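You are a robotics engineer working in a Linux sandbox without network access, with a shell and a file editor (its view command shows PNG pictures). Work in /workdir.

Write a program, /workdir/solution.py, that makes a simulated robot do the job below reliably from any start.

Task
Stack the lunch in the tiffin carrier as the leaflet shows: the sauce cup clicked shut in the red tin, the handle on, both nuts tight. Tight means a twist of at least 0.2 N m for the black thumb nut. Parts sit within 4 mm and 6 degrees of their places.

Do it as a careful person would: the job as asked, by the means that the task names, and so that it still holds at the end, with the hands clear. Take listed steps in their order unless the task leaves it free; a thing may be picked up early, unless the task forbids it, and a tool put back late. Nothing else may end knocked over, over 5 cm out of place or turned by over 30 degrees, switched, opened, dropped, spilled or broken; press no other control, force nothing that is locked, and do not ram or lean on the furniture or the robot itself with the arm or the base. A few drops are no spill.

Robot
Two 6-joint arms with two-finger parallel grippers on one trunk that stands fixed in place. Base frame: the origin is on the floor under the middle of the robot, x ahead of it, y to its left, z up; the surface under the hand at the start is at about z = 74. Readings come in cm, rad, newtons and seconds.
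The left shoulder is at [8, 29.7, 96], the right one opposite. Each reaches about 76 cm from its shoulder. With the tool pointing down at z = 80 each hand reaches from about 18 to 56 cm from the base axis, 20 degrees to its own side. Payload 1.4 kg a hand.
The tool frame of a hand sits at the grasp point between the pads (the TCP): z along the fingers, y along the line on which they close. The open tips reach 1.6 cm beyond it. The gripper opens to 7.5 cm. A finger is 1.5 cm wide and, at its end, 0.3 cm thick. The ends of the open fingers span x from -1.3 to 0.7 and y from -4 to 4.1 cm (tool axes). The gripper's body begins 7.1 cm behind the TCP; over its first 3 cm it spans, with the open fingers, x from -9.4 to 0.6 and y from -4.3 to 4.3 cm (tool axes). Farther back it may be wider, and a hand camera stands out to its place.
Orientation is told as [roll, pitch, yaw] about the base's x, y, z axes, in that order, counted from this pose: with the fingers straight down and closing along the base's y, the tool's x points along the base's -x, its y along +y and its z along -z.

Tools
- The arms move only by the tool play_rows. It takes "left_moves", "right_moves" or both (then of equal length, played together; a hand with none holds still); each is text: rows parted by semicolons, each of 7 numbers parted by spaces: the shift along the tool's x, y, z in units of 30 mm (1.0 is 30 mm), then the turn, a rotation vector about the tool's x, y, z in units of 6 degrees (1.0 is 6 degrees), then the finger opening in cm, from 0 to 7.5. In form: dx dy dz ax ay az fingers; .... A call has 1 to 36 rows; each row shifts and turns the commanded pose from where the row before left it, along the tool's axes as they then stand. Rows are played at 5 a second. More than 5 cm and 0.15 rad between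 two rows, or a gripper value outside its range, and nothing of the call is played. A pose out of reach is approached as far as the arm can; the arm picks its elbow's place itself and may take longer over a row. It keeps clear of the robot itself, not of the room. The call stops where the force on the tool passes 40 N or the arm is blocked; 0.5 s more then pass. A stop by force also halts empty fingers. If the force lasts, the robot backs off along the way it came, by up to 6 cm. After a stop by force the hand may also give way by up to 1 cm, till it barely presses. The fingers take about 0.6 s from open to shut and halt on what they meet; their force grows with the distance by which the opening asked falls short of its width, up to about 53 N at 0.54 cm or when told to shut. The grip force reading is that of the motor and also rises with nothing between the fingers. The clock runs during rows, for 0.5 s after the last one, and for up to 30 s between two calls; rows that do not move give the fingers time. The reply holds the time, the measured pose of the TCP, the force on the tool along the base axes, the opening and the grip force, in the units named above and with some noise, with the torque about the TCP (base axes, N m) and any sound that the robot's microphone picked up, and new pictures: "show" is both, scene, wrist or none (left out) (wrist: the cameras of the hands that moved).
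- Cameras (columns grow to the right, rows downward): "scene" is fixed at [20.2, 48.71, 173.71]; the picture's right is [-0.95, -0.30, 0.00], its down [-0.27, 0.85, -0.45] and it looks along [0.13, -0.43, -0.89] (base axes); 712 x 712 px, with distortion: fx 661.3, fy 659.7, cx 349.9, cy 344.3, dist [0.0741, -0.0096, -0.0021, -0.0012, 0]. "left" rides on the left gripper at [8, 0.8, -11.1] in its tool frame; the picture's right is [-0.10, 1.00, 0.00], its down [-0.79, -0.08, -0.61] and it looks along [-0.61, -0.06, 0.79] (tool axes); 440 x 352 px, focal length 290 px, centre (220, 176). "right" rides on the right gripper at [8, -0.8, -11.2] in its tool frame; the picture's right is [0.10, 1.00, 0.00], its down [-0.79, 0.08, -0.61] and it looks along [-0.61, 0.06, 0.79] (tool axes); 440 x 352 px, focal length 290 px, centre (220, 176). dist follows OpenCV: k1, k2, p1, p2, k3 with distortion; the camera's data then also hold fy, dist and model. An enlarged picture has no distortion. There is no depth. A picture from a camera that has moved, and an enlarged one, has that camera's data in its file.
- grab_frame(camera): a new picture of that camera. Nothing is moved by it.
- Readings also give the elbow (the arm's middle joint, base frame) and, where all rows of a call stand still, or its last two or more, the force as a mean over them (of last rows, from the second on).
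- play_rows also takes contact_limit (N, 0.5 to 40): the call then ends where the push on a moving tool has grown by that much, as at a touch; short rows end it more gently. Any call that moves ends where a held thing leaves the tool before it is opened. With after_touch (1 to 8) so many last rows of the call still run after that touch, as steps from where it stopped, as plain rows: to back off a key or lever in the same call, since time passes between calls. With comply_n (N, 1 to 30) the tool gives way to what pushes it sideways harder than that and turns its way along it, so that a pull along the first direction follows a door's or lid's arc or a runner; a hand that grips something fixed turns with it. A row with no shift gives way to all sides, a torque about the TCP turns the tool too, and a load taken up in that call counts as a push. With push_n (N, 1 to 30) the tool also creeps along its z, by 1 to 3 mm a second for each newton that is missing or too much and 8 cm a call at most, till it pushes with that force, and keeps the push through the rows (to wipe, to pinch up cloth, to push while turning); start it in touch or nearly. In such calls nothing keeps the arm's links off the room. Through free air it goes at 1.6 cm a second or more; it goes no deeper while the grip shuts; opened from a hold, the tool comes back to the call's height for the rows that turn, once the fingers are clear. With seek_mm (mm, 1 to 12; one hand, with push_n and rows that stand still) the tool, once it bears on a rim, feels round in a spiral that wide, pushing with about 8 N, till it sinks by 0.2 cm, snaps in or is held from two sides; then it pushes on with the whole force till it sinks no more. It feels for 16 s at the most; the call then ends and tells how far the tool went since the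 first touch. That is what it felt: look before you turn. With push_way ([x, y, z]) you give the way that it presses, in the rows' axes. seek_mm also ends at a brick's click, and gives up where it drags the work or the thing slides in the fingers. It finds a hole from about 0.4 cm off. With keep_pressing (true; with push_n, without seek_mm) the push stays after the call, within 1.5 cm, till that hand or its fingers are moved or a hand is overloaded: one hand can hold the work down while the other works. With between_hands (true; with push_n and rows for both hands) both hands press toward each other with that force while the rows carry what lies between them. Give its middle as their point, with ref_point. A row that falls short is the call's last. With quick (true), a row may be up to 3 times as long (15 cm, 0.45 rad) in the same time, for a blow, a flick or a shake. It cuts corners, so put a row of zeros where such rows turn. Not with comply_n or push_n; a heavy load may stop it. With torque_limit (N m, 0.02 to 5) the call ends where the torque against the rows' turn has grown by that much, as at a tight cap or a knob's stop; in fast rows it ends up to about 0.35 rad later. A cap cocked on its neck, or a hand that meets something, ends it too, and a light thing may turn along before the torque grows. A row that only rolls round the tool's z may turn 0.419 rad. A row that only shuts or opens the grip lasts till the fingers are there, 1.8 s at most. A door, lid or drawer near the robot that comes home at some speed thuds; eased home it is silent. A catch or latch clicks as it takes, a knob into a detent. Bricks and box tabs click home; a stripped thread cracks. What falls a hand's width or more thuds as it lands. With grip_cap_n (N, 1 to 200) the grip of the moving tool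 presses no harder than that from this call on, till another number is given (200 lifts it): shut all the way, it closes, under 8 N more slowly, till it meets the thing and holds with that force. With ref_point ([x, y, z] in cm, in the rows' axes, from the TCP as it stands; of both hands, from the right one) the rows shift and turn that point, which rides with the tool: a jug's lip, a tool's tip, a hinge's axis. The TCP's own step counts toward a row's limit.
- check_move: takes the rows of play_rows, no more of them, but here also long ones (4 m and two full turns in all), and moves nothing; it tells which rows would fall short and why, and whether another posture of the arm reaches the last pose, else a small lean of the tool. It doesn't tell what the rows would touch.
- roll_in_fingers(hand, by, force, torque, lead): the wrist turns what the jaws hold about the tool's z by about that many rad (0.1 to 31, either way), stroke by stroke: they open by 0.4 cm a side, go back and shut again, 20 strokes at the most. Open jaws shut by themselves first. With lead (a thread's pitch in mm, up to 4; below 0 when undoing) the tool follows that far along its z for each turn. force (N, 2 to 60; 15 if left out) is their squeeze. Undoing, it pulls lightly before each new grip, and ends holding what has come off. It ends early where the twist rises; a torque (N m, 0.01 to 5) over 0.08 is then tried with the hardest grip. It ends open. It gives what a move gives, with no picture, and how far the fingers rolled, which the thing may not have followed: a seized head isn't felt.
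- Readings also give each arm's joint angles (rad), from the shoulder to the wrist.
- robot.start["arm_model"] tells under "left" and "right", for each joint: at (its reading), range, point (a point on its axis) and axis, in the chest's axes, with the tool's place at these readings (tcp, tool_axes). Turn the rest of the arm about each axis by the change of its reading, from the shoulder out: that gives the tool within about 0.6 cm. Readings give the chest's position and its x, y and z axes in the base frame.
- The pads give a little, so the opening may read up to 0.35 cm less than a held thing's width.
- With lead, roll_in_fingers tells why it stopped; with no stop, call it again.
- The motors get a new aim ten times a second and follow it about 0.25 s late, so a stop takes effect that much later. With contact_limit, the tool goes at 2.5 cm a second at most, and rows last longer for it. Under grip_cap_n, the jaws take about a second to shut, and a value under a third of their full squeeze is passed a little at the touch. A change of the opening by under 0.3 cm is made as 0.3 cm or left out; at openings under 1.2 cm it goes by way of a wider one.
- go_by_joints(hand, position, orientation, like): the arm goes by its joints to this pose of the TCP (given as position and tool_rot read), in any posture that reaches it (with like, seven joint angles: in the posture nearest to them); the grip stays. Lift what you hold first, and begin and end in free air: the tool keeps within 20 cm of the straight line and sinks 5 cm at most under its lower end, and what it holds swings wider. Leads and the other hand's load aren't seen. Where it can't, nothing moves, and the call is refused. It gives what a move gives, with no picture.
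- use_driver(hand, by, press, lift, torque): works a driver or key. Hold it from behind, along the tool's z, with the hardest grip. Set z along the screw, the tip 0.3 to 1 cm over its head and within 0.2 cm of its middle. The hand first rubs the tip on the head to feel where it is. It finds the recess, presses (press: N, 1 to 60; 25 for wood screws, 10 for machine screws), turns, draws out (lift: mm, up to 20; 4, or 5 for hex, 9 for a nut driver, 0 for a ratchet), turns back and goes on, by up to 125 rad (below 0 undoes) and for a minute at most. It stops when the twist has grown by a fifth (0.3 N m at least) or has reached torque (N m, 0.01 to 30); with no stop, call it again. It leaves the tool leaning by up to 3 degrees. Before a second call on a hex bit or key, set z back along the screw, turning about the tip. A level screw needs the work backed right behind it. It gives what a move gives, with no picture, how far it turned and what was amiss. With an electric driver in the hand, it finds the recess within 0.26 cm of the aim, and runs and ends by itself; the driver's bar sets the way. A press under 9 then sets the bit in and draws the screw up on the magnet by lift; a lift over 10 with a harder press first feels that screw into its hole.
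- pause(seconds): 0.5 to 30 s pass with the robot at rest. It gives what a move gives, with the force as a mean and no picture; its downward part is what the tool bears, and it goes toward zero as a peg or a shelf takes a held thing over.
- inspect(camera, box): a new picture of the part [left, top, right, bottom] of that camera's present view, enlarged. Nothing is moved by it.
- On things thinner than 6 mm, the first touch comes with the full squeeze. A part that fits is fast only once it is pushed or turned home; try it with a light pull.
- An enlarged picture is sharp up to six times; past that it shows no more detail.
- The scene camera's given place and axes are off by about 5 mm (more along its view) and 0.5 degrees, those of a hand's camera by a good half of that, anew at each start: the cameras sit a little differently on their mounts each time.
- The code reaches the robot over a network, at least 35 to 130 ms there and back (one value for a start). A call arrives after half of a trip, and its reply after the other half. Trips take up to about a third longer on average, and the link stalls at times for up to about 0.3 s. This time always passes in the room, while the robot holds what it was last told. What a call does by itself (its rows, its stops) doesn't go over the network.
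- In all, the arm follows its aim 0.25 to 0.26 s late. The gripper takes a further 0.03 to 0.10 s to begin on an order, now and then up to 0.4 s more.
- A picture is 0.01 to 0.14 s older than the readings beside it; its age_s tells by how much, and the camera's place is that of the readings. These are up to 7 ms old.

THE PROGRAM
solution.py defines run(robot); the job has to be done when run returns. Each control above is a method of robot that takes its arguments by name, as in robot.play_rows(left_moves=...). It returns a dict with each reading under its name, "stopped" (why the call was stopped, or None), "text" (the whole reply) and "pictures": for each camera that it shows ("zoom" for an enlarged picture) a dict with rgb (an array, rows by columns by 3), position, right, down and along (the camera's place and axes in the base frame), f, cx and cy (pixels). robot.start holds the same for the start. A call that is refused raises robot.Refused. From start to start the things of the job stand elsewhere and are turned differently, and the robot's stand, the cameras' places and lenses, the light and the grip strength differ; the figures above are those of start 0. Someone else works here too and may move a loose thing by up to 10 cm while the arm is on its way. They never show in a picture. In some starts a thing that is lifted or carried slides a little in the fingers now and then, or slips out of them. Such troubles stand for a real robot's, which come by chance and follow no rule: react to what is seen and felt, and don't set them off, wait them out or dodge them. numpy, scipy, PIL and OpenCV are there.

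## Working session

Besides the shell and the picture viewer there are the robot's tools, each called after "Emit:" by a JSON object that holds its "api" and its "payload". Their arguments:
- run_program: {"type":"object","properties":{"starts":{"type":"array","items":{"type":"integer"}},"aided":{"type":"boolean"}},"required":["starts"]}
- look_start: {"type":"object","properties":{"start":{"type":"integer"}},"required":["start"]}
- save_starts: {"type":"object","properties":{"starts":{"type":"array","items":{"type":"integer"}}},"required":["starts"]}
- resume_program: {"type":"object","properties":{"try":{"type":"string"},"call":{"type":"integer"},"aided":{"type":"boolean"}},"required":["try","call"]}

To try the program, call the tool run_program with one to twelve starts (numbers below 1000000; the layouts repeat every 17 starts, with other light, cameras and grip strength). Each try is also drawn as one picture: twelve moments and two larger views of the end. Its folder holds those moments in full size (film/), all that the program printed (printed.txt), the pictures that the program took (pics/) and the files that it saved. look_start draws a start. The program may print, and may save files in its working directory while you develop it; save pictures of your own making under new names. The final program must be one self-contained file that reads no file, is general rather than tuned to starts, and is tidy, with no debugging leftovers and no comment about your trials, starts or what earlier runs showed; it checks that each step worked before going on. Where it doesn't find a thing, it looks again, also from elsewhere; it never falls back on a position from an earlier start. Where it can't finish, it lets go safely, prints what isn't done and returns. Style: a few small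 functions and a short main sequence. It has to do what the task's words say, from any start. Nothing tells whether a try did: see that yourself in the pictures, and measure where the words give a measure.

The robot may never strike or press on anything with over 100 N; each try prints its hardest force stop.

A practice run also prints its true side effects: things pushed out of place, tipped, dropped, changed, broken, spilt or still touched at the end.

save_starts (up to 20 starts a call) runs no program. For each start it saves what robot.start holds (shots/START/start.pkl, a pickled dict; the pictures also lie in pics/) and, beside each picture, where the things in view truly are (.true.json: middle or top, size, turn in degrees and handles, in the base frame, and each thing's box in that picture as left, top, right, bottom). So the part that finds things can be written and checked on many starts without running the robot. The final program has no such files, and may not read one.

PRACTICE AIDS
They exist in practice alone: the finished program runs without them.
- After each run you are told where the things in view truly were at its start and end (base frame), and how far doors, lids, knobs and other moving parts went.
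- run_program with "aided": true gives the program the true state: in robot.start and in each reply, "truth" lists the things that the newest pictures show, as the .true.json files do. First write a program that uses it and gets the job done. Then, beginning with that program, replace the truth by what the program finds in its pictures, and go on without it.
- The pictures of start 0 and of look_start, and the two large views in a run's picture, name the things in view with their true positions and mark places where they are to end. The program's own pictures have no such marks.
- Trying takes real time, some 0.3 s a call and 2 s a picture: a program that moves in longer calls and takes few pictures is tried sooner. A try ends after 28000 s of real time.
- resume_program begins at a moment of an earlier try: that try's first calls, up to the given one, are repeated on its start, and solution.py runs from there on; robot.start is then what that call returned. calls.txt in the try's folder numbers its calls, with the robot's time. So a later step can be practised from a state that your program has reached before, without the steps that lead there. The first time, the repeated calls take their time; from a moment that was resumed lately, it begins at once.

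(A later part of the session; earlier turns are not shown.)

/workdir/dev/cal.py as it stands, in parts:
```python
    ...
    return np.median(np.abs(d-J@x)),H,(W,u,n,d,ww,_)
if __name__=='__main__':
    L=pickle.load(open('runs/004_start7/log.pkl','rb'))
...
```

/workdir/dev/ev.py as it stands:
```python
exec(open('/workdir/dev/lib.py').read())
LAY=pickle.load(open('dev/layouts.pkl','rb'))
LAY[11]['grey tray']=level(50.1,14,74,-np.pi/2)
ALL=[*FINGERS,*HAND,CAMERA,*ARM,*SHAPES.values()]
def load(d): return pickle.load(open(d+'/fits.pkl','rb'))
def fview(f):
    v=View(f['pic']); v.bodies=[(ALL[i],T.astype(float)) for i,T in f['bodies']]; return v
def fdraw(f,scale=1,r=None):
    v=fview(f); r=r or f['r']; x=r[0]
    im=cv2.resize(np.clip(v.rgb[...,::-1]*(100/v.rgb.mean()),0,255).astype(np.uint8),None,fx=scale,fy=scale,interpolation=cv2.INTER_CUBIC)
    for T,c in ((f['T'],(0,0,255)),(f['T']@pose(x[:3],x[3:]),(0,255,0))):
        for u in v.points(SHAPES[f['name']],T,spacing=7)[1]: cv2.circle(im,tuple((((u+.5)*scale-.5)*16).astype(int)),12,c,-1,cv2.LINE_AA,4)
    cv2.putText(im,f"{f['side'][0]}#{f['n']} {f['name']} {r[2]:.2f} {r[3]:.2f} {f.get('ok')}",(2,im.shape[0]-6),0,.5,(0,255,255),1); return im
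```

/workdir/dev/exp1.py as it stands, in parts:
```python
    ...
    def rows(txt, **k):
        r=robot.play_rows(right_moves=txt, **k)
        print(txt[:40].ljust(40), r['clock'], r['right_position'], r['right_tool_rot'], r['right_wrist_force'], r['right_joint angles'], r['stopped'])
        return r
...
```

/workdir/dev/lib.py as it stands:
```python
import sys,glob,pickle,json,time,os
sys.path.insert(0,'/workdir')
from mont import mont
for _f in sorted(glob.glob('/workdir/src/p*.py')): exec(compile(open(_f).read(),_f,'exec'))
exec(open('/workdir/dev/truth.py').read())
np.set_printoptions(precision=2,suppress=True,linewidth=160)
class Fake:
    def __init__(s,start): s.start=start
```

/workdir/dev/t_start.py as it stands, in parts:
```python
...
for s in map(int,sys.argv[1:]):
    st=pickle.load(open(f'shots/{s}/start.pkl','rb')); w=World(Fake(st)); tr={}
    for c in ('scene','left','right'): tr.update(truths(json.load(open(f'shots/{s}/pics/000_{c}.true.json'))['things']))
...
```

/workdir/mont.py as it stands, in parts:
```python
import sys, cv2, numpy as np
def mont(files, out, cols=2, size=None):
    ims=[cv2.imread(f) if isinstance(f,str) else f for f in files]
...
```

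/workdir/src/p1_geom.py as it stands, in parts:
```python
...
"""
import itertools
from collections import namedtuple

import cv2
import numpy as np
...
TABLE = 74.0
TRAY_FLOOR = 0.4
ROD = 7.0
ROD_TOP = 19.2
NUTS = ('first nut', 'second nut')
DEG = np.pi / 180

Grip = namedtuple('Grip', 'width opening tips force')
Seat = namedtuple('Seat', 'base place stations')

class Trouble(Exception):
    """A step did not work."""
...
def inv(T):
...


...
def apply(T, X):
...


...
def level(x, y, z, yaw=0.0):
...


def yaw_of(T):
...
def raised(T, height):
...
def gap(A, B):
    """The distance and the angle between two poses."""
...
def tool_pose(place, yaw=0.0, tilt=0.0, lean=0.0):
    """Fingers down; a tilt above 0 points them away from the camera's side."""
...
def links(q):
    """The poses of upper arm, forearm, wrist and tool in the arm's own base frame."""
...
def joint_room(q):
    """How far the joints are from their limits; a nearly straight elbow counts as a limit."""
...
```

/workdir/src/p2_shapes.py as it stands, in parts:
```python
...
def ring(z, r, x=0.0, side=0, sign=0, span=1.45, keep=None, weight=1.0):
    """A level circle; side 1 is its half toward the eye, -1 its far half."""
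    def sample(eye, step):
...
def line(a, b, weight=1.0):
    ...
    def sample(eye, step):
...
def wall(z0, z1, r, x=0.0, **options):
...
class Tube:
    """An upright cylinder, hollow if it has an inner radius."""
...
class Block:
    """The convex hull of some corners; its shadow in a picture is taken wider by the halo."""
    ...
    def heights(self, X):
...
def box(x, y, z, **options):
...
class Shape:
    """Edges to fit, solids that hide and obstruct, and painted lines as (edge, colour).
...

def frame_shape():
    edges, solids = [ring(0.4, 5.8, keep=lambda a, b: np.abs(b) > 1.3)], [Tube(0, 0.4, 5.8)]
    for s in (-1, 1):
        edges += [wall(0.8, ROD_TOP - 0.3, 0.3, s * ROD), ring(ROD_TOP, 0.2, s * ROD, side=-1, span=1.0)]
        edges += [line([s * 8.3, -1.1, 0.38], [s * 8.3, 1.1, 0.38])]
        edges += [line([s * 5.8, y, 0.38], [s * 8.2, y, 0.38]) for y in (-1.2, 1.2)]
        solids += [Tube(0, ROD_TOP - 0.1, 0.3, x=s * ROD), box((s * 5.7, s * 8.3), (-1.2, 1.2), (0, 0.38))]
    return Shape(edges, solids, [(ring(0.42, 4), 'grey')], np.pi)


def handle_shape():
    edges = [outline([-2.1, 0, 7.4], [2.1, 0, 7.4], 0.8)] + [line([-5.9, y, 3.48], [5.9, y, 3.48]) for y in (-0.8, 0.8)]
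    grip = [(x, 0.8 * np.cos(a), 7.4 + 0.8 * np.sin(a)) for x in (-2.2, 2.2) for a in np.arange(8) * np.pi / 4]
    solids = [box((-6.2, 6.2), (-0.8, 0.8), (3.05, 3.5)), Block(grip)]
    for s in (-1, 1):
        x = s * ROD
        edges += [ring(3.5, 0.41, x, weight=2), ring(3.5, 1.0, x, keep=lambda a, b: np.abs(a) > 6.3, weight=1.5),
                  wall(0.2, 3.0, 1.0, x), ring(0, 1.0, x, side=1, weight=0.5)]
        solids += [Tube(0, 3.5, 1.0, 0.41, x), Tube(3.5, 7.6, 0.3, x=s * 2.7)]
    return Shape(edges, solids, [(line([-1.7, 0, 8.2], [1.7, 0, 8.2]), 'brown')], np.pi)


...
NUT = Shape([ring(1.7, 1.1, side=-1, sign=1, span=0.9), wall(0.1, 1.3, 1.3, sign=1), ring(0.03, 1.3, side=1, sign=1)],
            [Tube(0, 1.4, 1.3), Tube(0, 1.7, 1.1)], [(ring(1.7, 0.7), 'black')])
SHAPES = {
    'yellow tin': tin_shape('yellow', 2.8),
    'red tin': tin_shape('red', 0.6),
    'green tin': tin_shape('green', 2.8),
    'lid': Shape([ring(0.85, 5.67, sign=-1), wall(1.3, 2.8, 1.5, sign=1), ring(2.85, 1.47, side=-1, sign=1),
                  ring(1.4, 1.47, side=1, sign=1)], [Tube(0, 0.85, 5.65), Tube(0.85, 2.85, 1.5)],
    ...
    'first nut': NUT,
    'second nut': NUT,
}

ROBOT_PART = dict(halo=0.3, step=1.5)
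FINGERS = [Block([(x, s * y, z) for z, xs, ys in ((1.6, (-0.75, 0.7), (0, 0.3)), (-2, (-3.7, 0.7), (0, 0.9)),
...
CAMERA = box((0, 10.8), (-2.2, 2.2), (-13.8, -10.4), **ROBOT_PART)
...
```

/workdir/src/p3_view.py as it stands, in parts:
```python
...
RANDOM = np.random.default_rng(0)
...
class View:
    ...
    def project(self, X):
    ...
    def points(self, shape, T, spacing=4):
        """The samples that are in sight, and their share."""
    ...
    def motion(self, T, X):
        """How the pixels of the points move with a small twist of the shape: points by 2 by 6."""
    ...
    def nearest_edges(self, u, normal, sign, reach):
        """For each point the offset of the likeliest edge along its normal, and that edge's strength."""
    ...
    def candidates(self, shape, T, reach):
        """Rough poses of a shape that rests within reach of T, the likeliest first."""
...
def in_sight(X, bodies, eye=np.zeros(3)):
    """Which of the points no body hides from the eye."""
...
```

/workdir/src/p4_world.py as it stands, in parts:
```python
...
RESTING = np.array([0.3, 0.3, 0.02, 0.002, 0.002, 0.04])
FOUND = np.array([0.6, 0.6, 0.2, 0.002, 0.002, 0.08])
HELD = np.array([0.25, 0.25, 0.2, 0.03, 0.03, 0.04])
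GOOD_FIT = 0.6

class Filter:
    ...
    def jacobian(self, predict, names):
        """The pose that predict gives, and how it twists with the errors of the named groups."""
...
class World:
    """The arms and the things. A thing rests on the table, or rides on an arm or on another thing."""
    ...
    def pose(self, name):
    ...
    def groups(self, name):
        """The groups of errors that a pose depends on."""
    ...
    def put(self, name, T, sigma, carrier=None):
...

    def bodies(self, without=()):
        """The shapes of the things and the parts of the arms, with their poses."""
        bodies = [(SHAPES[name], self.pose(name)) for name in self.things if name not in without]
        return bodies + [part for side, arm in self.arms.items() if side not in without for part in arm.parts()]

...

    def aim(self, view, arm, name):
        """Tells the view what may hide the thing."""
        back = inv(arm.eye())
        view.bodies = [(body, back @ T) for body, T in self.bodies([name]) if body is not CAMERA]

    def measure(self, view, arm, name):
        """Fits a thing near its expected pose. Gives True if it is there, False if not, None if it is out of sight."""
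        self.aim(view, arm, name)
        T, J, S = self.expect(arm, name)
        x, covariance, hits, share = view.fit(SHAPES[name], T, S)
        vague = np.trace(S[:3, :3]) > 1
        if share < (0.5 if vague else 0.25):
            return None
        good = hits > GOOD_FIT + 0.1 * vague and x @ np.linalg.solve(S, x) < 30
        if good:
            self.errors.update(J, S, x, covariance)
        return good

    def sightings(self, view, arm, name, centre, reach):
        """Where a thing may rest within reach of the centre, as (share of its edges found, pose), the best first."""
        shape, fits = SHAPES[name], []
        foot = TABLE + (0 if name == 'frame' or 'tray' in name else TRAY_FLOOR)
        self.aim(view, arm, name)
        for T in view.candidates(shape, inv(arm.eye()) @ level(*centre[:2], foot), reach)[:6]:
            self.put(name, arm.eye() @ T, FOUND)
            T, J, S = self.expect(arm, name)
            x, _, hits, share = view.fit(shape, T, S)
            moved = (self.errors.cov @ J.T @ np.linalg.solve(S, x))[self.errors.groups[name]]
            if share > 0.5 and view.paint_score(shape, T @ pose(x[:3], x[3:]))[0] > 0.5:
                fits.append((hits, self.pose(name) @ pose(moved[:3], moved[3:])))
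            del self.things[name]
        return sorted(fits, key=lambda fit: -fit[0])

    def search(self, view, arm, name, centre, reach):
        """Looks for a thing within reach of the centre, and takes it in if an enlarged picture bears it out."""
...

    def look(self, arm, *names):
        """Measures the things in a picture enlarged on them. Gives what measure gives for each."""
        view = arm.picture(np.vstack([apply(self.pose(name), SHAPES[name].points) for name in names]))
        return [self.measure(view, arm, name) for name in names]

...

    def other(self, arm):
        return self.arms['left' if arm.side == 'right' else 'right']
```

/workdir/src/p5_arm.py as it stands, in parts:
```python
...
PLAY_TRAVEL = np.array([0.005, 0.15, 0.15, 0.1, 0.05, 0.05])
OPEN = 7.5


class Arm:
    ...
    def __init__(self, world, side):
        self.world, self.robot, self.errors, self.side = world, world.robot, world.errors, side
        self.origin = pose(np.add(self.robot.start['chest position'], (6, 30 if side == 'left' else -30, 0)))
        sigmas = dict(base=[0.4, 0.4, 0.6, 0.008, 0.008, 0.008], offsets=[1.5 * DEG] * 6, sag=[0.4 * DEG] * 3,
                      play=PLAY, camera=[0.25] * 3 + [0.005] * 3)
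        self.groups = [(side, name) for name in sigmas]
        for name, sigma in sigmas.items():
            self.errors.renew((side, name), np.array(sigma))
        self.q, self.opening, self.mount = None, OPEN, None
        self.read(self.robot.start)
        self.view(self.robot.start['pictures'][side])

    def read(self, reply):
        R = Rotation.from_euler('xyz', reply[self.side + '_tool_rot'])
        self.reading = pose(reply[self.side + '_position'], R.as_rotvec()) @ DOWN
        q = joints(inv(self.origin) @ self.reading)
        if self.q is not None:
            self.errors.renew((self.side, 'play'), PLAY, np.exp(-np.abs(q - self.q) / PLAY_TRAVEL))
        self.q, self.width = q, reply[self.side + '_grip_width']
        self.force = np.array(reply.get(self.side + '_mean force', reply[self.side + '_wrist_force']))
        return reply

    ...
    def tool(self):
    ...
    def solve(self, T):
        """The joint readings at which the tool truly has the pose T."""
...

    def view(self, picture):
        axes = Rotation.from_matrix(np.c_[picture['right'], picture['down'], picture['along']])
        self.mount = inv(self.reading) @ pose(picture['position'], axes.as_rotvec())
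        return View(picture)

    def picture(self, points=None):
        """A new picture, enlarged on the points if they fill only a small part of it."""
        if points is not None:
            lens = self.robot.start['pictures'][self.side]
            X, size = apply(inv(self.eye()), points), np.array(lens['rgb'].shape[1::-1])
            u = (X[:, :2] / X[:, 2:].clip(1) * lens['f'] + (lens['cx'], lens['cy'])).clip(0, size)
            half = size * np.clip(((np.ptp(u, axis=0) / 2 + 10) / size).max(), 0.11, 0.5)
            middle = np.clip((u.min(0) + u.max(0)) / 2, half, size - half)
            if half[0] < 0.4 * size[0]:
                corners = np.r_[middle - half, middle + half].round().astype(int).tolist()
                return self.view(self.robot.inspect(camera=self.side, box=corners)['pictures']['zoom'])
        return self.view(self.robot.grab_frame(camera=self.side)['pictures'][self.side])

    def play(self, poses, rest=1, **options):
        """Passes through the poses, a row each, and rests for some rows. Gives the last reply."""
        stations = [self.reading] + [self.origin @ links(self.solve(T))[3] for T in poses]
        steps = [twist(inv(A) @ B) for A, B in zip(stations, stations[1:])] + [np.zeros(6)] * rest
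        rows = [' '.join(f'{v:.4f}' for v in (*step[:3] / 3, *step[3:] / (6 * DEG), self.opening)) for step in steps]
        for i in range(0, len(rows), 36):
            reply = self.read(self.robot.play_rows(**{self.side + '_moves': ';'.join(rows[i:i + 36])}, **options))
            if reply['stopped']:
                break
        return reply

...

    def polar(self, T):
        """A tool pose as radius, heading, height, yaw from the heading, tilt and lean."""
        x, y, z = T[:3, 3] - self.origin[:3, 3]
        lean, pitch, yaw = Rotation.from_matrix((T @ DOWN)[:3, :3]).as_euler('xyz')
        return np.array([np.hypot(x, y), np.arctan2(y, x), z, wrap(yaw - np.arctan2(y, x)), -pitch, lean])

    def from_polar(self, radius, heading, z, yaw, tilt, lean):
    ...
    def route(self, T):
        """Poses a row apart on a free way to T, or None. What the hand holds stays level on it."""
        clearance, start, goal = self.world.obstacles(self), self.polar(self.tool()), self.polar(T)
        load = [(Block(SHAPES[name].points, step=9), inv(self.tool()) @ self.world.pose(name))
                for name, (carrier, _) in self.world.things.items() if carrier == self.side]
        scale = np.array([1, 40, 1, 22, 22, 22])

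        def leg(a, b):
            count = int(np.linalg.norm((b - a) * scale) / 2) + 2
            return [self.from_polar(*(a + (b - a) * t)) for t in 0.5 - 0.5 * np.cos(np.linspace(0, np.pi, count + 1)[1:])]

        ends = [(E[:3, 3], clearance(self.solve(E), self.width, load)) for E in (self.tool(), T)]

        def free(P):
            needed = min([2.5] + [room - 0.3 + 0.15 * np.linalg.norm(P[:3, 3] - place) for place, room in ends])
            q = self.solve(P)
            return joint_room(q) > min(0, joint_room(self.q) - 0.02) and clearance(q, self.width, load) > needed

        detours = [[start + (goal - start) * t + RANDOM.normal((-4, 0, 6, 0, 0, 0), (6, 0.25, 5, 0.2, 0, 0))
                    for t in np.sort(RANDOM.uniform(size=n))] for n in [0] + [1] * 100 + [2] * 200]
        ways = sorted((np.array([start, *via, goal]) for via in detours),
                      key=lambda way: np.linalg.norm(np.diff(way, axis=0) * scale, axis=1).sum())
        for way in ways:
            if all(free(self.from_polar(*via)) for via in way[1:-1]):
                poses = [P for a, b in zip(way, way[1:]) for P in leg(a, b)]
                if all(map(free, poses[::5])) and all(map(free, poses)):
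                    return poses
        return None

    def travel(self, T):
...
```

```bash
cd /workdir; cat > /tmp/a.py <<'E'
exec(open('/workdir/dev/ev.py').read())
F=load('runs/009_start26')
fs=[f for f in F if f['name']=='frame' and f['mode']=='measure']
print([(f['n'],f['side'],round(f['pic']['f']),round(f['r'][2],2),round(f['r'][3],2)) for f in fs])
f=[f for f in fs if f['pic']['f']>300][1]
cv2.imwrite('/tmp/f.png',np.hstack([fdraw(g,2) for g in [f for f in fs if f['pic']['f']>300][2:4]]))
E
python3 /tmp/a.py; ls runs/005_start13 | head -30
```

```text
[(28, 'right', 480, np.float64(0.89), np.float64(1.0)), (29, 'right', 368, np.float64(0.91), np.float64(0.95)), (30, 'right', 290, np.float64(0.91), np.float64(0.9)), (31, 'right', 460, np.float64(0.93), np.float64(0.74)), (35, 'left', 811, np.float64(0.81), np.float64(0.58)), (37, 'left', 768, np.float64(0.77), np.float64(0.58)), (39, 'left', 798, np.float64(0.75), np.float64(0.53)), (41, 'left', 1011, np.float64(0.37), np.float64(0.5)), (53, 'right', 880, np.float64(0.86), np.float64(0.26)), (57, 'left', 786, np.float64(0.9), np.float64(0.33)), (59, 'left', 792, np.float64(0.97), np.float64(0.33)), (61, 'left', 792, np.float64(0.94), np.float64(0.33)), (63, 'left', 798, np.float64(0.92), np.float64(0.28)), (65, 'left', 803, np.float64(0.86), np.float64(0.29)), (67, 'left', 793, np.float64(0.9), np.float64(0.29)), (69, 'left', 817, np.float64(0.9), np.float64(0.27))]
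calls.txt
film
film.png
log.pkl
p000_yellow_rice_tin.png
p001_green_adobo_tin.png
p002_sauce_cup.png
p003_sauce_cup_lid.png
p004_black_thumb_nut.png
p005_tiffin_frame.png
p006_carrying_handle.png
p007_tiffin_lid.png
p008_hand.png
p009_fing.png
p010_hand.png
p011_fing.png
p012_hand.png
p013_fing.png
p014_hand.png
p015_fing.png
pics
printed.txt
solution.py
```

View /tmp/f.png

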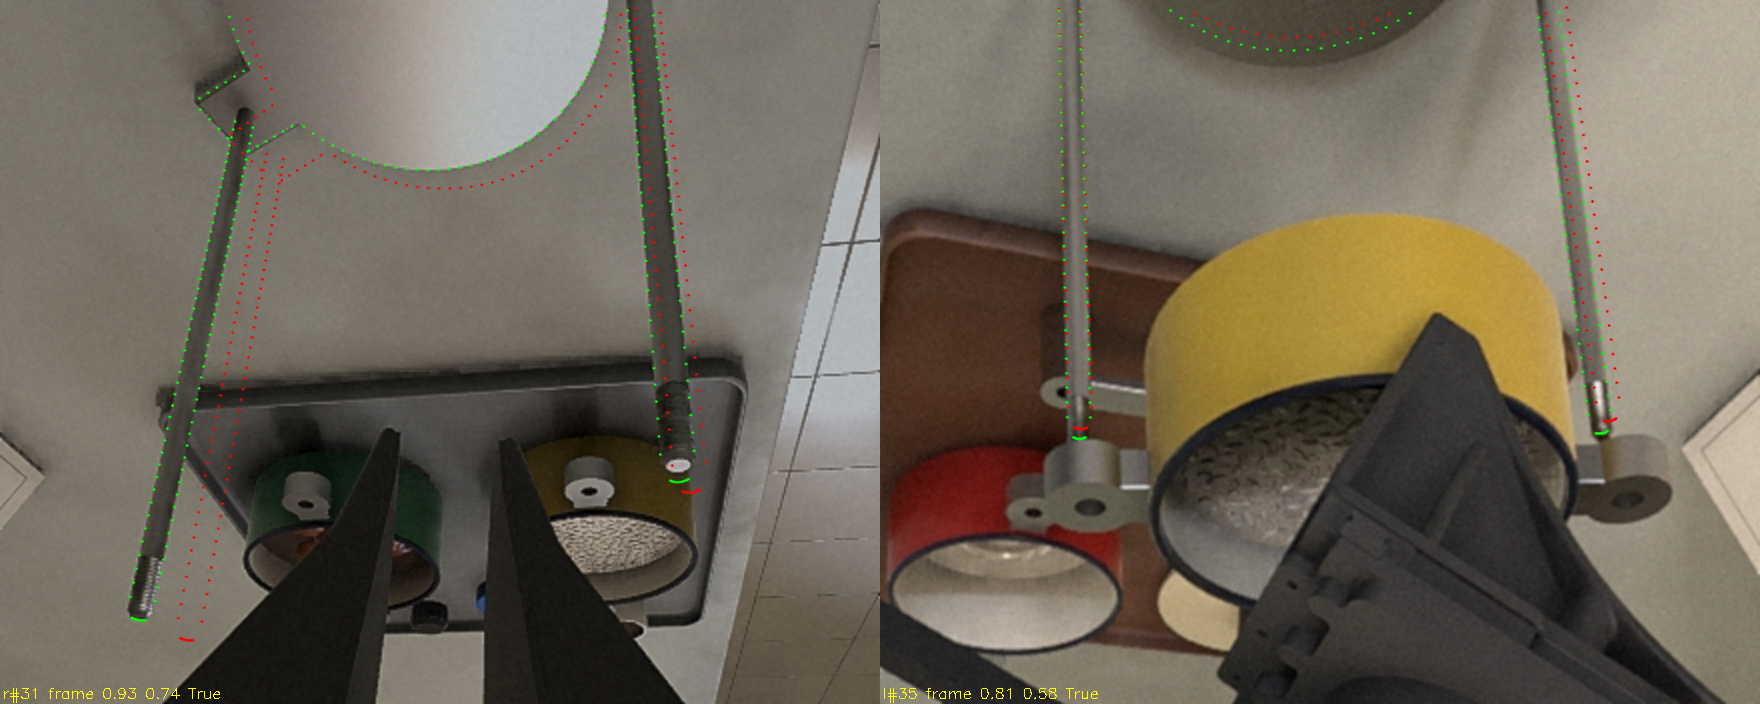

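```bash
cd /workdir; cat > dev/refit.py <<'E'
exec(open('/workdir/dev/ev.py').read())
from scipy.optimize import least_squares
def refit(make,p0,fits,free,rounds=3,verbose=True):
    """joint fit of shape parameters and per-picture poses"""
    p=dict(p0); views=[fview(f) for f in fits]; Ts=[f['T']@pose(f['r'][0][:3],f['r'][0][3:]) for f in fits]
    for it in range(rounds):
        sh=make(**p); H=np.zeros((len(free),)*2); g=np.zeros(len(free)); keep=[]
        for k,(v,T) in enumerate(zip(views,Ts)):
            eye=inv(T)[:3,3]; step=max(4*np.linalg.norm(apply(T,sh.middle))/v.f,.06)
            def raw(s):
                out=[]
                for e,e0 in zip(s.edges,sh.edges):
                    X0=e0(eye,step)[0]; X=e(eye,step)[0]
                    if len(X)!=len(X0): X=X0
                    out.append(X)
                return np.vstack(out)
            Xall=raw(sh); X,u,n,sg,w,share=v.points(sh,T)
            if len(X)<12: keep.append(None); continue
            idx=np.array([np.argmin(((Xall-x)**2).sum(1)) for x in X])
            blur=np.hypot(.5,.025*v.f/np.linalg.norm(T[:3,3])); off,st=v.nearest_edges(u,n,sg,blur*(5 if it==0 else 3))
            Jp=np.array([((v.project(apply(T,raw(make(**{**p,a:p[a]+1e-4}))[idx]))-u)*n).sum(1)/1e-4 for a in free]).T
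            J=np.einsum('ni,nik->nk',n,v.motion(T,X)); W=np.minimum(st/.4,1)/blur**2/(1+(off/(blur*1.5))**2)*min(1,60/len(X))
            A=J.T@(J*W[:,None])+np.diag(1/np.array([1,1,1,.05,.05,.1])**2); B=J.T@(Jp*W[:,None]); b=J.T@(W*off)
            H+=Jp.T@(Jp*W[:,None])-B.T@np.linalg.solve(A,B); g+=Jp.T@(W*off)-B.T@np.linalg.solve(A,b); keep.append((A,B,b))
        H+=np.eye(len(free))/.3**2; d=np.linalg.solve(H,g)
        for k,z in enumerate(keep):
            if z: x=np.linalg.solve(z[0],z[2]-z[1]@d); Ts[k]=Ts[k]@pose(x[:3],x[3:])
        for a,x in zip(free,d): p[a]+=x
    if verbose: print({a:f'{p[a]:.3f}+-{s:.3f}' for a,s in zip(free,np.sqrt(np.diag(np.linalg.inv(H))))})
    return p,Ts
E
cat > /tmp/a.py <<'E'
exec(open('/workdir/dev/refit.py').read())
def make(h,R,th,tl,tw,r,rt,tip,zt):
    edges, solids = [ring(h, R, keep=lambda a, b: np.abs(b) > 1.3),ring(0.01,R,side=1,keep=lambda a, b: np.abs(b) > 1.6)], [Tube(0, h-.05, R-.05)]
    for s in (-1, 1):
        edges += [wall(0.8, 17.2, r, s * ROD), wall(17.6,18.9,rt,s*ROD), ring(zt, tip, s * ROD, side=-1, span=1.0)]
        edges += [line([s * tl, -1.1, th], [s * tl, 1.1, th])]
        edges += [line([s * 5.8, y, th], [s * 8.2, y, th]) for y in (-tw, tw)]
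        solids += [Tube(0, ROD_TOP - 0.1, 0.2, x=s * ROD), box((s * 5.7, s * 8.1), (-1.1, 1.1), (0, 0.3))]
    return Shape(edges, solids, [(ring(0.42, 4), 'grey')], np.pi)
fs=[f for d in glob.glob('runs/00[89]_start*') if os.path.exists(d+'/fits.pkl') for f in load(d) if f['name']=='frame' and f.get('ok') and f['r'][3]>.5]
print(len(fs))
for h in (.4,.6):
  p=dict(h=h,R=5.8,th=h,tl=8.3,tw=1.2,r=.3,rt=.26,tip=.2,zt=19.2)
  refit(make,p,fs,['h','R','th','tl','tw','r','rt','tip'],4)
E
python3 /tmp/a.py; python3 mont.py /tmp/f.png 1 900 runs/005_start13/p005_tiffin_frame.png
```

```text
14
{'h': '0.086+-0.029', 'R': '5.807+-0.006', 'th': '0.062+-0.032', 'tl': '8.256+-0.013', 'tw': '1.216+-0.008', 'r': '0.293+-0.002', 'rt': '0.287+-0.006', 'tip': '-0.131+-0.031'}
{'h': '0.109+-0.031', 'R': '5.805+-0.006', 'th': '0.149+-0.033', 'tl': '8.256+-0.014', 'tw': '1.207+-0.008', 'r': '0.293+-0.002', 'rt': '0.287+-0.006', 'tip': '-0.104+-0.030'}
```

View /tmp/f.png

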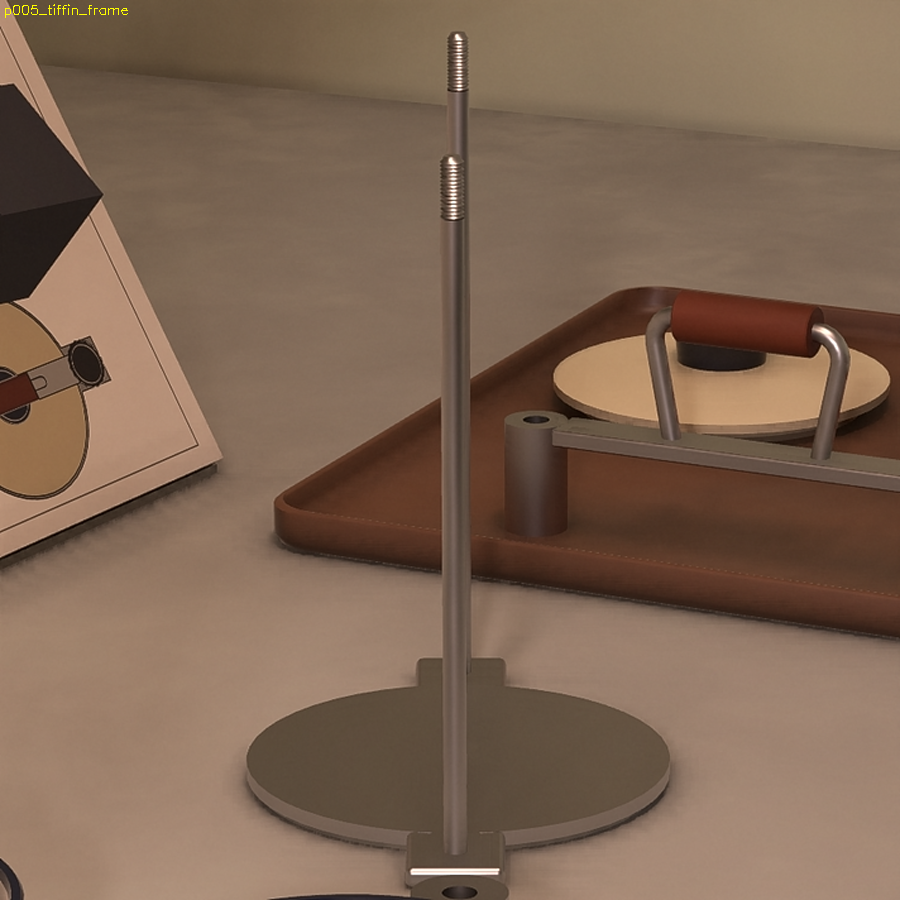

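```bash
cd /workdir; python3 - <<'E'
import re
def sub(f,a,b,n=1):
    s=open(f).read(); assert a in s,(f,a); open(f,'w').write(s.replace(a,b,n))
f='src/p1_geom.py'
sub(f,"TRAY_FLOOR = 0.4\nROD = 7.0\nROD_TOP = 19.2\nNUTS = ('first nut', 'second nut')\n",
 "TRAY_FLOOR, TRAY_HALF = 0.4, 14.5\nROD, ROD_TOP = 7.0, 19.2\nTRAYS = ('grey tray', 'brown tray')\nRODS = ('first rod', 'second rod')\nNUTS = ('first nut', 'second nut')\n")
sub(f,"'base place stations'","'base height stations marks'")
sub(f,"import itertools\nfrom collections import namedtuple\n","import itertools\nfrom collections import namedtuple\nfrom contextlib import contextmanager\n")
f='src/p2_shapes.py'
s=open(f).read(); a=s.index('def frame_shape'); b=s.index('def handle_shape')
s=s[:a]+'''def frame_shape():
    free = dict(keep=lambda a, b: np.abs(b) > 1.3)
    edges, solids = [ring(0.58, 5.8, **free), ring(0.03, 5.8, side=1, weight=0.5, **free)], [Tube(0, 0.58, 5.8)]
    for s in (-1, 1):
        edges += [wall(1.0, ROD_TOP - 0.3, 0.295, s * ROD), ring(ROD_TOP, 0.17, s * ROD, side=-1, span=1.0)]
        edges += [line([s * 8.26, -1.1, 0.56], [s * 8.26, 1.1, 0.56])]
        edges += [line([s * 5.8, y, 0.56], [s * 8.2, y, 0.56]) for y in (-1.2, 1.2)]
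        solids += [Tube(0, ROD_TOP - 0.1, 0.3, x=s * ROD), box((s * 5.7, s * 8.26), (-1.2, 1.2), (0, 0.56))]
    return Shape(edges, solids, [(ring(0.6, 4), 'grey')], np.pi)


'''+s[b:]
s=s.replace("SHAPES = {\n","ROD_END = Shape([wall(-3, -0.3, 0.295), ring(0, 0.17, side=-1, span=1.0)], [Tube(-3, -0.1, 0.1)], [])\nSHAPES = {\n")
s=s.replace("    'second nut': NUT,\n","    'second nut': NUT,\n    'first rod': ROD_END,\n    'second rod': ROD_END,\n")
open(f,'w').write(s)
f='src/p4_world.py'
sub(f,"FOUND = np.array([0.6, 0.6, 0.2, 0.002, 0.002, 0.08])\nHELD = np.array([0.25, 0.25, 0.2, 0.03, 0.03, 0.04])\n",
 "FOUND = np.array([0.6, 0.6, 0.05, 0.002, 0.002, 0.08])\nHELD = np.array([0.25, 0.25, 0.2, 0.03, 0.03, 0.04])\nRIGID = np.array([0.01, 0.01, 0.01, 0.001, 0.001, 0.001])\n")
sub(f,"""    def bodies(self, without=()):""","""    def load(self, arm):
        return [name for name, (carrier, _) in self.things.items() if carrier == arm.side]

    def off_trays(self, X):
        \"\"\"How far each point lies outside the trays; inside one, it is below 0.\"\"\"
        return np.min([np.abs(apply(inv(self.pose(tray)), X)[..., :2]).max(-1) for tray in TRAYS], 0) - TRAY_HALF

    def floor(self, name, place):
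        \"\"\"The height at which a thing rests at a place.\"\"\"
        off = set(TRAYS) <= set(self.things) and self.off_trays(place) > 0
        return TABLE if off or name in ('frame', *TRAYS) else TABLE + TRAY_FLOOR

    def bodies(self, without=()):""")
sub(f,"""    def aim(self, view, arm, name):""","""    def doubt(self, name, base):
        \"\"\"How unsure the place of a thing's rim is, sideways, as seen from another thing.\"\"\"
        _, J = self.errors.jacobian(lambda: inv(self.pose(base)) @ self.pose(name), self.groups(base) + self.groups(name))
        lever = ROD * (SHAPES[name].period > 0)
        return np.sqrt(np.diag(J @ self.errors.cov @ J.T) @ [1, 1, 0, 0, 0, lever ** 2])

    def aim(self, view, arm, name):""")
sub(f,"""        back = inv(arm.eye())
        view.bodies = [(body, back @ T) for body, T in self.bodies([name]) if body is not CAMERA]""",
"""        back, itself = inv(arm.eye()), ('frame', *RODS) if name in ('frame', *RODS) else [name]
        view.bodies = [(body, back @ T) for body, T in self.bodies(itself) if body is not CAMERA]""")
sub(f,"""        foot = TABLE + (0 if name == 'frame' or 'tray' in name else TRAY_FLOOR)
        self.aim(view, arm, name)
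        for T in view.candidates(shape, inv(arm.eye()) @ level(*centre[:2], foot), reach)[:6]:
            self.put(name, arm.eye() @ T, FOUND)
""","""        self.aim(view, arm, name)
        for T in view.candidates(shape, inv(arm.eye()) @ level(*centre[:2], self.floor(name, centre)), reach)[:6]:
            T = arm.eye() @ T
            self.put(name, level(*T[:2, 3], self.floor(name, T[:3, 3]), yaw_of(T)), FOUND)
""")
s=open(f).read(); a=s.index('    def look(self'); b=s.index('    def other(')
s=s[:a]+'''    def look(self, arm, names, more=()):
        """Measures things in a picture enlarged on the names, and some more. Gives what measure gives, by name."""
        view = arm.picture(np.vstack([apply(self.pose(name), SHAPES[name].points) for name in names]))
        return {name: self.measure(view, arm, name) for name in sorted({*names, *more}, key=lambda n: (-SHAPES[n].size, n))}

    def obstacles(self, arm, without=()):
        """A function that tells how clear of all else the arm is with its load. The leaflet stands behind the trays."""
        other = self.other(arm)
        cloud = np.vstack([apply(T, body.points) for body, T in self.bodies([*without, *self.load(arm), *self.arms])]
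                          + [np.empty((0, 3))])
        robot = np.vstack([apply(T, body.points) for body, T in other.parts() + other.planned])
        robot = robot[:0] if other.side in without else robot
        behind = max([apply(self.pose(tray), SHAPES[tray].points)[:, 0].max() + 8 for tray in TRAYS if tray in self.things]
                     + [60])

        def clearance(q, width, load=()):
            parts = arm.parts(q, width)
            parts += [(body, parts[0][1] @ T) for body, T in load]
            least = 6.0
            for body, T in parts:
                corners = apply(T, body.points)
                low, high = corners.min(0), corners.max(0)
                least = min(least, low[2] - TABLE, behind - high[0])
                for X, margin in ((cloud, 0), (robot, 2.5)):
                    X = X[((X > low - least - margin) & (X < high + least + margin)).all(1)]
                    if len(X):
                        least = min(least, body.heights(apply(inv(T), X)).max(1).min() - margin)
            return least
        return clearance

'''+s[b:]
open(f,'w').write(s)

f='src/p5_arm.py'
sub(f,"OPEN = 7.5\n","FRICTION = np.array([0.04, 0.18, 0.08, 0.4, 0.4, 0.4]) * DEG\nOPEN = 7.5\n")
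sub(f,"""        self.q, self.opening, self.mount = None, OPEN, None
        self.read(self.robot.start)
        self.view(self.robot.start['pictures'][side])
""","""        self.q, self.opening, self.mount, self.drag, self.planned = None, OPEN, None, np.zeros(6), []
        self.read(self.robot.start)
        self.lens = self.view(self.robot.start['pictures'][side])
""")
sub(f,"""        self.force = np.array(reply.get(self.side + '_mean force', reply[self.side + '_wrist_force']))
""","")
sub(f,"""            lens = self.robot.start['pictures'][self.side]
            X, size = apply(inv(self.eye()), points), np.array(lens['rgb'].shape[1::-1])
            u = (X[:, :2] / X[:, 2:].clip(1) * lens['f'] + (lens['cx'], lens['cy'])).clip(0, size)
""","""            size = self.lens.size
            u = self.lens.project(apply(inv(self.eye()), points)).clip(0, size)
""")
sub(f,"""        \"\"\"Passes through the poses, a row each, and rests for some rows. Gives the last reply.\"\"\"
        stations = [self.reading] + [self.origin @ links(self.solve(T))[3] for T in poses]
""","""        \"\"\"Passes through the poses, a row each, and rests for some rows. Gives the last reply.

        Each joint is aimed ahead by what its friction drags it back.
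        \"\"\"
        path, before, stations = [self.q, *map(self.solve, poses)], self.drag, [self.reading]
        for a, b in zip(path, path[1:]):
            self.drag = self.drag + (FRICTION * np.sign(b - a) - self.drag) * (1 - np.exp(-np.abs(b - a) / (0.15 * DEG)))
            stations.append(self.origin @ links(b + self.drag - before)[3])
""")
sub(f,"""    def view(self, picture):""","""    @contextmanager
    def imagined(self, T):
        \"\"\"Lets the arm stand at T in thought.\"\"\"
        q, self.q = self.q, self.solve(T)
        yield
        self.q = q

    def view(self, picture):""")
s=open(f).read(); a=s.index('        load = [(Block'); b=s.index('        scale = np.array')
s=s[:a]+"        load = [(Block(SHAPES[name].points, step=9), inv(self.tool()) @ self.world.pose(name)) for name in self.world.load(self)]\n"+s[b:]
a=s.index('        detours = [['); b=s.index('        ways = sorted')
s=s[:a]+'''        def detour(count):
            via = [start + (goal - start) * t + RANDOM.normal((-4, 0, 6, 0, 0, 0), (6, 0.25, 5, 0.2, 0, 0))
                   for t in np.sort(RANDOM.uniform(size=count))]
            up, down = ([end + (0, 0, h, 0, 0, 0)] * (h > 1) for end, h in zip((start, goal), RANDOM.uniform(-6, 9, 2).tolist()))
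            return up + via + down

        detours = [[]] + [detour(count) for count in [0] * 30 + [1] * 200 + [2] * 300]
'''+s[b:]
s=s.replace("""            return joint_room(q) > min(0, joint_room(self.q) - 0.02) and""","""            return joint_room(q) > min(0, joint_room(self.q) - 0.02) and""")
open(f,'w').write(s)
E
cat > src/p6_look.py <<'E'


# ---------------------------------------------------------------- looking

SIGHT = 19 * DEG  # the middle of the field that the fingers leave free, from the tool's z


def park(arm):
    """Takes the hand up and out to its own side."""
    T = arm.from_polar(23, 0.9 * np.sign(arm.origin[1, 3]), 6, 0, 5 * DEG, 0)
    if gap(arm.tool(), T)[0] > 3:
        arm.travel(T)


def view_poses(arm, centre, distances, slopes):
    """Tool poses in reach from which the camera sees the centre, as (pose, camera place, distance, slope)."""
    heading = arm.polar(pose(centre))[1]
    for distance, slope, swing in itertools.product(distances, np.radians(slopes), np.radians(np.arange(-75, 76, 15))):
        yaw = heading + swing
        eye = centre - distance * np.array([np.cos(slope) * np.cos(yaw), np.cos(slope) * np.sin(yaw), -np.sin(slope)])
        T = tool_pose(eye, yaw, np.pi / 2 - slope - SIGHT) @ pose(-arm.mount[:3, 3])
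        if joint_room(arm.solve(T)) > 0.05 and arm.polar(T)[0] > 17 and eye[0] > 8:
            yield T, eye, distance, slope


def go_to_first(arm, poses):
    """Travels to the first of the poses to which there is a free way."""
    clearance = arm.world.obstacles(arm)
    free = (T for T in poses if clearance(arm.solve(T), arm.width) > 3)
    for T in itertools.islice(free, 5):
        if arm.route(T):
            arm.travel(T)
            return True
    return False


def good_views(arm, names, elsewhere=False):
    """Tool poses from which the arm's camera sees the things, the best first."""
    world = arm.world
    centre = apply(world.pose(names[0]), SHAPES[names[0]].middle)
    bodies = {name: world.bodies([name, arm.side, 'frame', *RODS]) for name in names}

    def worth(T, eye, distance, slope):
        seen = []
        for name, others in bodies.items():
            shape, P = SHAPES[name], world.pose(name)
            X, *_, weight = shape.sample(shape.edges, apply(inv(P), eye), 0.8)
            seen.append(in_sight(apply(P, X), others, eye) @ weight ** 2 / (weight @ weight))
        again = elsewhere * np.exp(-np.linalg.norm(eye - arm.eye()[:3, 3]) / 8)
        ease = distance / 80 + 0.3 * abs(slope - 40 * DEG) + 0.02 * abs(arm.solve(T)[4:]).sum()
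        return (seen[0] + np.mean(seen)) / 2 - ease - again

    options = view_poses(arm, centre, (26, 31, 37, 44), (25, 35, 45, 55, 65))
    return [view[0] for view in sorted(options, key=lambda view: -worth(*view))]


def watch(arm, names, elsewhere=False):
    return go_to_first(arm, good_views(arm, names, elsewhere))


def overlook(arm, centre):
    """Brings the arm's camera high over a place, with the fingers above the height of the rods."""
    options = view_poses(arm, np.r_[centre[:2], TABLE + 2], (36, 40, 44, 48), (45, 52, 60, 68, 76))
    options = [view for view in options if view[0][2, 3] > TABLE + ROD_TOP + 5 and view[0][0, 3] < 46]
    options.sort(key=lambda view: view[2] / 20 + abs(view[3] - 58 * DEG) + 0.3 * abs(arm.solve(view[0])[4:]).sum())
    return go_to_first(arm, [view[0] for view in options])


def nearest_arm(world, place):
    return min(world.arms.values(), key=lambda arm: arm.distance(place))


def find(world, name, centre, reach):
    """Finds a thing near the centre: from where the camera is, then from other places and farther around."""
    world.things.pop(name, None)
    arm = nearest_arm(world, centre)
    for attempt in range(12):
        if attempt:
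            angle = 2.4 * attempt
            aim = centre[:2] + (attempt > 1) * min(4 + 1.5 * attempt, 18) * np.array([np.cos(angle), np.sin(angle)])
            arm = nearest_arm(world, aim)
            park(world.other(arm))
            if not overlook(arm, aim):
                continue
        view = arm.picture()
        for known in list(world.things):
            world.measure(view, arm, known)
        if world.search(view, arm, name, centre, reach + 10 * (attempt > 5)):
            return
    raise Trouble(f'the {name} is not to be seen')


def survey(world):
    """Finds all things. Each arm begins ahead of itself; a tin leads to its tray, and the tray to the rest."""
    place = lambda name: world.pose(name)[:3, 3]
    for arm in world.arms.values():
        park(arm)
    for side, tin, tray, others in (('right', 'red tin', 'brown tray', ('lid', 'handle')),
                                    ('left', 'yellow tin', 'grey tray', ('green tin', 'cap', 'cup', *NUTS))):
        ahead = apply(world.arms[side].origin, (34, -10, 0))
        park(world.other(world.arms[side]))
        overlook(world.arms[side], ahead)
        find(world, tin, ahead, 25)
        find(world, tray, place(tin), 15)
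        for name in others:
            find(world, name, place(tray), 15)
    find(world, 'frame', (place('grey tray') + place('brown tray')) / 2, 15)
E
python3 - <<'E'
f='/workdir/src/p5_arm.py'; s=open(f).read()
s=s.replace("    def polar(self, T):","""    def distance(self, X):
        return np.linalg.norm(np.asarray(X)[..., :2] - self.origin[:2, 3], axis=-1)

    def polar(self, T):""")
open(f,'w').write(s)
E
cat > src/p7_plan.py <<'E'


# ---------------------------------------------------------------- planning

TIN_GRIP = Grip(width=0.33, opening=2.2, tips=3.35, force=200)
NUT_GRIP = Grip(width=2.6, opening=4.2, tips=0.4, force=200)
GRIPS = {'frame': Grip(0.58, 3.5, 13.0, 200), 'yellow tin': TIN_GRIP, 'green tin': TIN_GRIP, 'red tin': TIN_GRIP,
         'cup': Grip(4.1, 5.6, 1.05, 12), 'cap': Grip(4.8, 6.3, 0.25, 12), 'lid': Grip(3.0, 5.0, 1.6, 200),
         'handle': Grip(1.6, 4.0, 5.8, 200), 'first nut': NUT_GRIP, 'second nut': NUT_GRIP}
# In the leaflet's order: on what each part sits and how high, the two heights at which it is lined up on its
# way down, and what else shows where its seat is.
SEATS = {'yellow tin': Seat('frame', 0.6, (17.0, 16.1), RODS),
         'green tin': Seat('frame', 5.2, (17.0, 16.1), RODS),
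         'red tin': Seat('frame', 9.8, (17.0, 16.1), RODS),
         'cup': Seat('red tin', 0.6, (6.2, 1.7), ('red tin',)),
         'cap': Seat('cup', 2.0, (5.6, 3.2), ('red tin',)),
         'lid': Seat('red tin', 4.6, (10.4, 5.6), ('red tin',)),
         'handle': Seat('frame', 14.5, (20.4, 19.55), RODS),
         'first nut': Seat('first rod', -0.3, (1.4, 0.4), ('first rod', 'handle')),
         'second nut': Seat('second rod', -0.3, (1.4, 0.4), ('second rod', 'handle'))}
Carry = namedtuple('Carry', 'cost arm grasp turn')


def lift_of(name):
    """How far over its grasp the hand is clear of a thing."""
    return SHAPES[name].height - GRIPS[name].tips + 2.4


def grasps(name, tilts):
    """The tool poses in which a thing can be held, in the thing's own frame."""
    around = np.radians(np.arange(0, 360, 15))
    across = around[np.abs(np.sin(around)) > 0.7]
    if 'tin' in name:
        spots = [(5.35 * np.cos(a), 5.35 * np.sin(a), a + s * np.pi / 2) for a in across for s in (-1, 1)]
    elif name == 'frame':
        spots = [(x, 0, a) for x in (-ROD, ROD) for a in across]
    else:
        spots = [(0, 0, a) for a in (around[::12] if name == 'handle' else around)]
    from_pads = pose((0 if name in NUTS else 0.4, 0, -0.7))
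    return [tool_pose((x, y, GRIPS[name].tips + 0.9 * np.cos(tilt) + np.sin(tilt)), yaw, tilt) @ from_pads
            for tilt in np.radians(tilts) for x, y, yaw in spots]


def alike(name):
    """The turns that leave a thing the same."""
    return [level(0, 0, 0, a) for a in np.arange(0, 6.28, SHAPES[name].period or 15 * DEG)]


def strain(arm, without):
    """A function that tells how awkward it is to work at a tool pose and to rise from it; infinite if impossible."""
    clearance, known = arm.world.obstacles(arm, [arm.world.other(arm).side, *without]), {}

    def cost(T, width, rise):
        qs = [arm.solve(raised(T, h)) for h in (0, rise / 2, rise)]
        room = min(map(joint_room, qs))
        if room < 0.04:
            return np.inf
        free = min(clearance(q, width) for q in qs)
        return 0.1 / room + 0.5 / free + (1 + T[2, 2]) * 3 if free > 0.15 else np.inf

    def remembered(T, width, rise):
        key = (*T.round(2).ravel(), width, rise)
        if key not in known:
            known[key] = cost(T, width, rise)
        return known[key]
    return remembered


def best_carry(world, name, start, goal, rise, tilts=(0, 10, 20, 30)):
    """The easiest way for one arm to take a thing from start to goal, where it may be turned to suit."""
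    best, grip = Carry(np.inf, None, None, None), GRIPS[name]
    for arm in world.arms.values():
        costs = strain(arm, [name])
        for G in grasps(name, tilts):
            taking = costs(start @ G, grip.opening, lift_of(name))
            for turn in alike(name) if taking < best.cost else ():
                total = taking + costs(goal @ turn @ G, grip.width + 1.0, rise)
                if total < best.cost:
                    best = Carry(total, arm, G, turn)
    return best


def seat_pose(world, name, height=None):
    seat = SEATS[name]
    return raised(level(*world.pose(seat.base)[:3, 3], yaw_of(world.pose(seat.base))), seat.height if height is None else height)


def carry_to_seat(world, name, start):
    rise = SEATS[name].stations[0] + 0.6 - SEATS[name].height
    return best_carry(world, name, start, seat_pose(world, name), rise, (0,) if name in NUTS else (0, 10, 20, 30))


def places_between_trays(world, margin):
    """Places on a grid that lie so far inside the outline of both trays, and so on the table."""
    hull = ConvexHull(np.vstack([apply(world.pose(tray), SHAPES[tray].points)[:, :2] for tray in TRAYS]))
    X = np.array([(x, y, TABLE) for x in range(15, 66) for y in range(-50, 41)], float)
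    return X[(X[:, :2] @ hull.equations[:, :2].T + hull.equations[:, 2]).max(1) < -margin]


def stands(world):
    """Poses for the frame at which the hands can work on its top, the best first."""
    X, (left, right), now = places_between_trays(world, 4.5), world.arms.values(), world.pose('frame')
    X, options = X[world.off_trays(X) > 9.5], []
    for yaw in np.radians(np.arange(-90, 90, 15)):
        along = ROD * np.array([np.cos(yaw), np.sin(yaw), 0])
        rods = np.max([np.minimum(left.distance(X + s * along), right.distance(X + s * along)) for s in (-1, 1)], 0)
        cost = (3 * (rods - 36.5).clip(0) + 0.7 * (left.distance(X) - 44).clip(0) + (right.distance(X) - 42).clip(0)
                + (33 - X[:, 0]).clip(0) + 2 * abs(np.sin(yaw - 0.2)) + 0.1 * np.linalg.norm(X - now[:3, 3], axis=1))
        options.append((cost.min(), level(*X[cost.argmin()], yaw)))
    return [T for _, T in sorted(options, key=lambda option: option[0])]


def relay(world, name):
    """A free spot from which a part can be taken to its seat, and the carry that brings it there."""
    start, size = world.pose(name), SHAPES[name].radius
    X = places_between_trays(world, size)
    room = np.min([np.linalg.norm(X[:, :2] - world.pose(other)[:2, 3], axis=1) - SHAPES[other].radius
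                   for other in world.things if other not in (name, *TRAYS)], 0) - size
    X = X[(np.abs(world.off_trays(X)) > size + 2) & (room > 3)]
    order = np.argsort(np.maximum(*(arm.distance(X) for arm in world.arms.values())))
    options, tried = [], []
    for place in X[order]:
        if len(options) < 3 and len(tried) < 14 and all(np.linalg.norm(place - other) > 5 for other in tried):
            tried.append(place)
            for yaw in (0, np.pi / 2) if SHAPES[name].period else (0,):
                spot = level(*place[:2], world.floor(name, place), yaw)
                there = best_carry(world, name, start, spot, lift_of(name))
                if there.arm and (onward := carry_to_seat(world, name, spot)).arm:
                    options.append((there.cost + onward.cost, spot, there))
    if not options:
        raise Trouble(f'the {name} is out of reach')
    return min(options, key=lambda option: option[0])[1:]


def add_rods(world):
    for rod, x in zip(RODS, (ROD, -ROD)):
        world.put(rod, world.pose('frame') @ pose((x, 0, ROD_TOP)), RIGID, 'frame')
E
cat > dev/t_plan.py <<'E'
exec(open('/workdir/dev/ev.py').read())
def mk(s):
    w=World(Fake(pickle.load(open(f'shots/{s}/start.pkl','rb'))))
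    for n,T in LAY[s].items(): w.put(n,T,RESTING)
    return w
def show(c): return f'{c.arm.side[0]}{c.cost:.1f}/{np.degrees(np.arccos(-c.grasp[2,2])):.0f}' if c.arm else '--'
def sim(w):
    F=stands(w)[0]; c=best_carry(w,'frame',w.pose('frame'),F,lift_of('frame')); out=[f'{F[:2,3]} {np.degrees(yaw_of(F)):.0f}',show(c)]
    w.put('frame',F,RESTING); add_rods(w)
    for n in SEATS:
        c=carry_to_seat(w,n,w.pose(n)); t=show(c)
        if not c.arm:
            try: spot,c=relay(w,n); t=f'{show(c)}>{spot[0,3]:.0f},{spot[1,3]:.0f}>'+show(carry_to_seat(w,n,spot))
            except Trouble: t='FAIL'
        out.append(n[:3]+':'+t); w.put(n,seat_pose(w,n),RESTING,'frame')
    return out
if __name__=='__main__':
  for s in map(int,sys.argv[1:]):
    t=time.time(); print(s,' '.join(sim(mk(s))),round(time.time()-t),flush=True)
E
export OMP_NUM_THREADS=1; (python3 dev/t_plan.py 0 1 2 3 4 5 6 7 8 > /tmp/o1 2>&1 &  python3 dev/t_plan.py 9 10 11 12 13 14 15 16 > /tmp/o2 2>&1; wait); cat /tmp/o1 /tmp/o2
```

```text
Traceback (most recent call last):
  File "/workdir/dev/t_plan.py", line 1, in <module>
    exec(open('/workdir/dev/ev.py').read())
    ~~~~^^^^^^^^^^^^^^^^^^^^^^^^^^^^^^^^^^^
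  File "<string>", line 1, in <module>
  File "<string>", line 4, in <module>
  File "/workdir/src/p8_skills.py", line 36, in <module>
    def let_go(arm, name, T, carrier=None, rise=LIFT):
                                                ^^^^
NameError: name 'LIFT' is not defined
Traceback (most recent call last):
  File "/workdir/dev/t_plan.py", line 1, in <module>
    exec(open('/workdir/dev/ev.py').read())
    ~~~~^^^^^^^^^^^^^^^^^^^^^^^^^^^^^^^^^^^
  File "<string>", line 1, in <module>
  File "<string>", line 4, in <module>
  File "/workdir/src/p8_skills.py", line 36, in <module>
    def let_go(arm, name, T, carrier=None, rise=LIFT):
                                                ^^^^
NameError: name 'LIFT' is not defined
```

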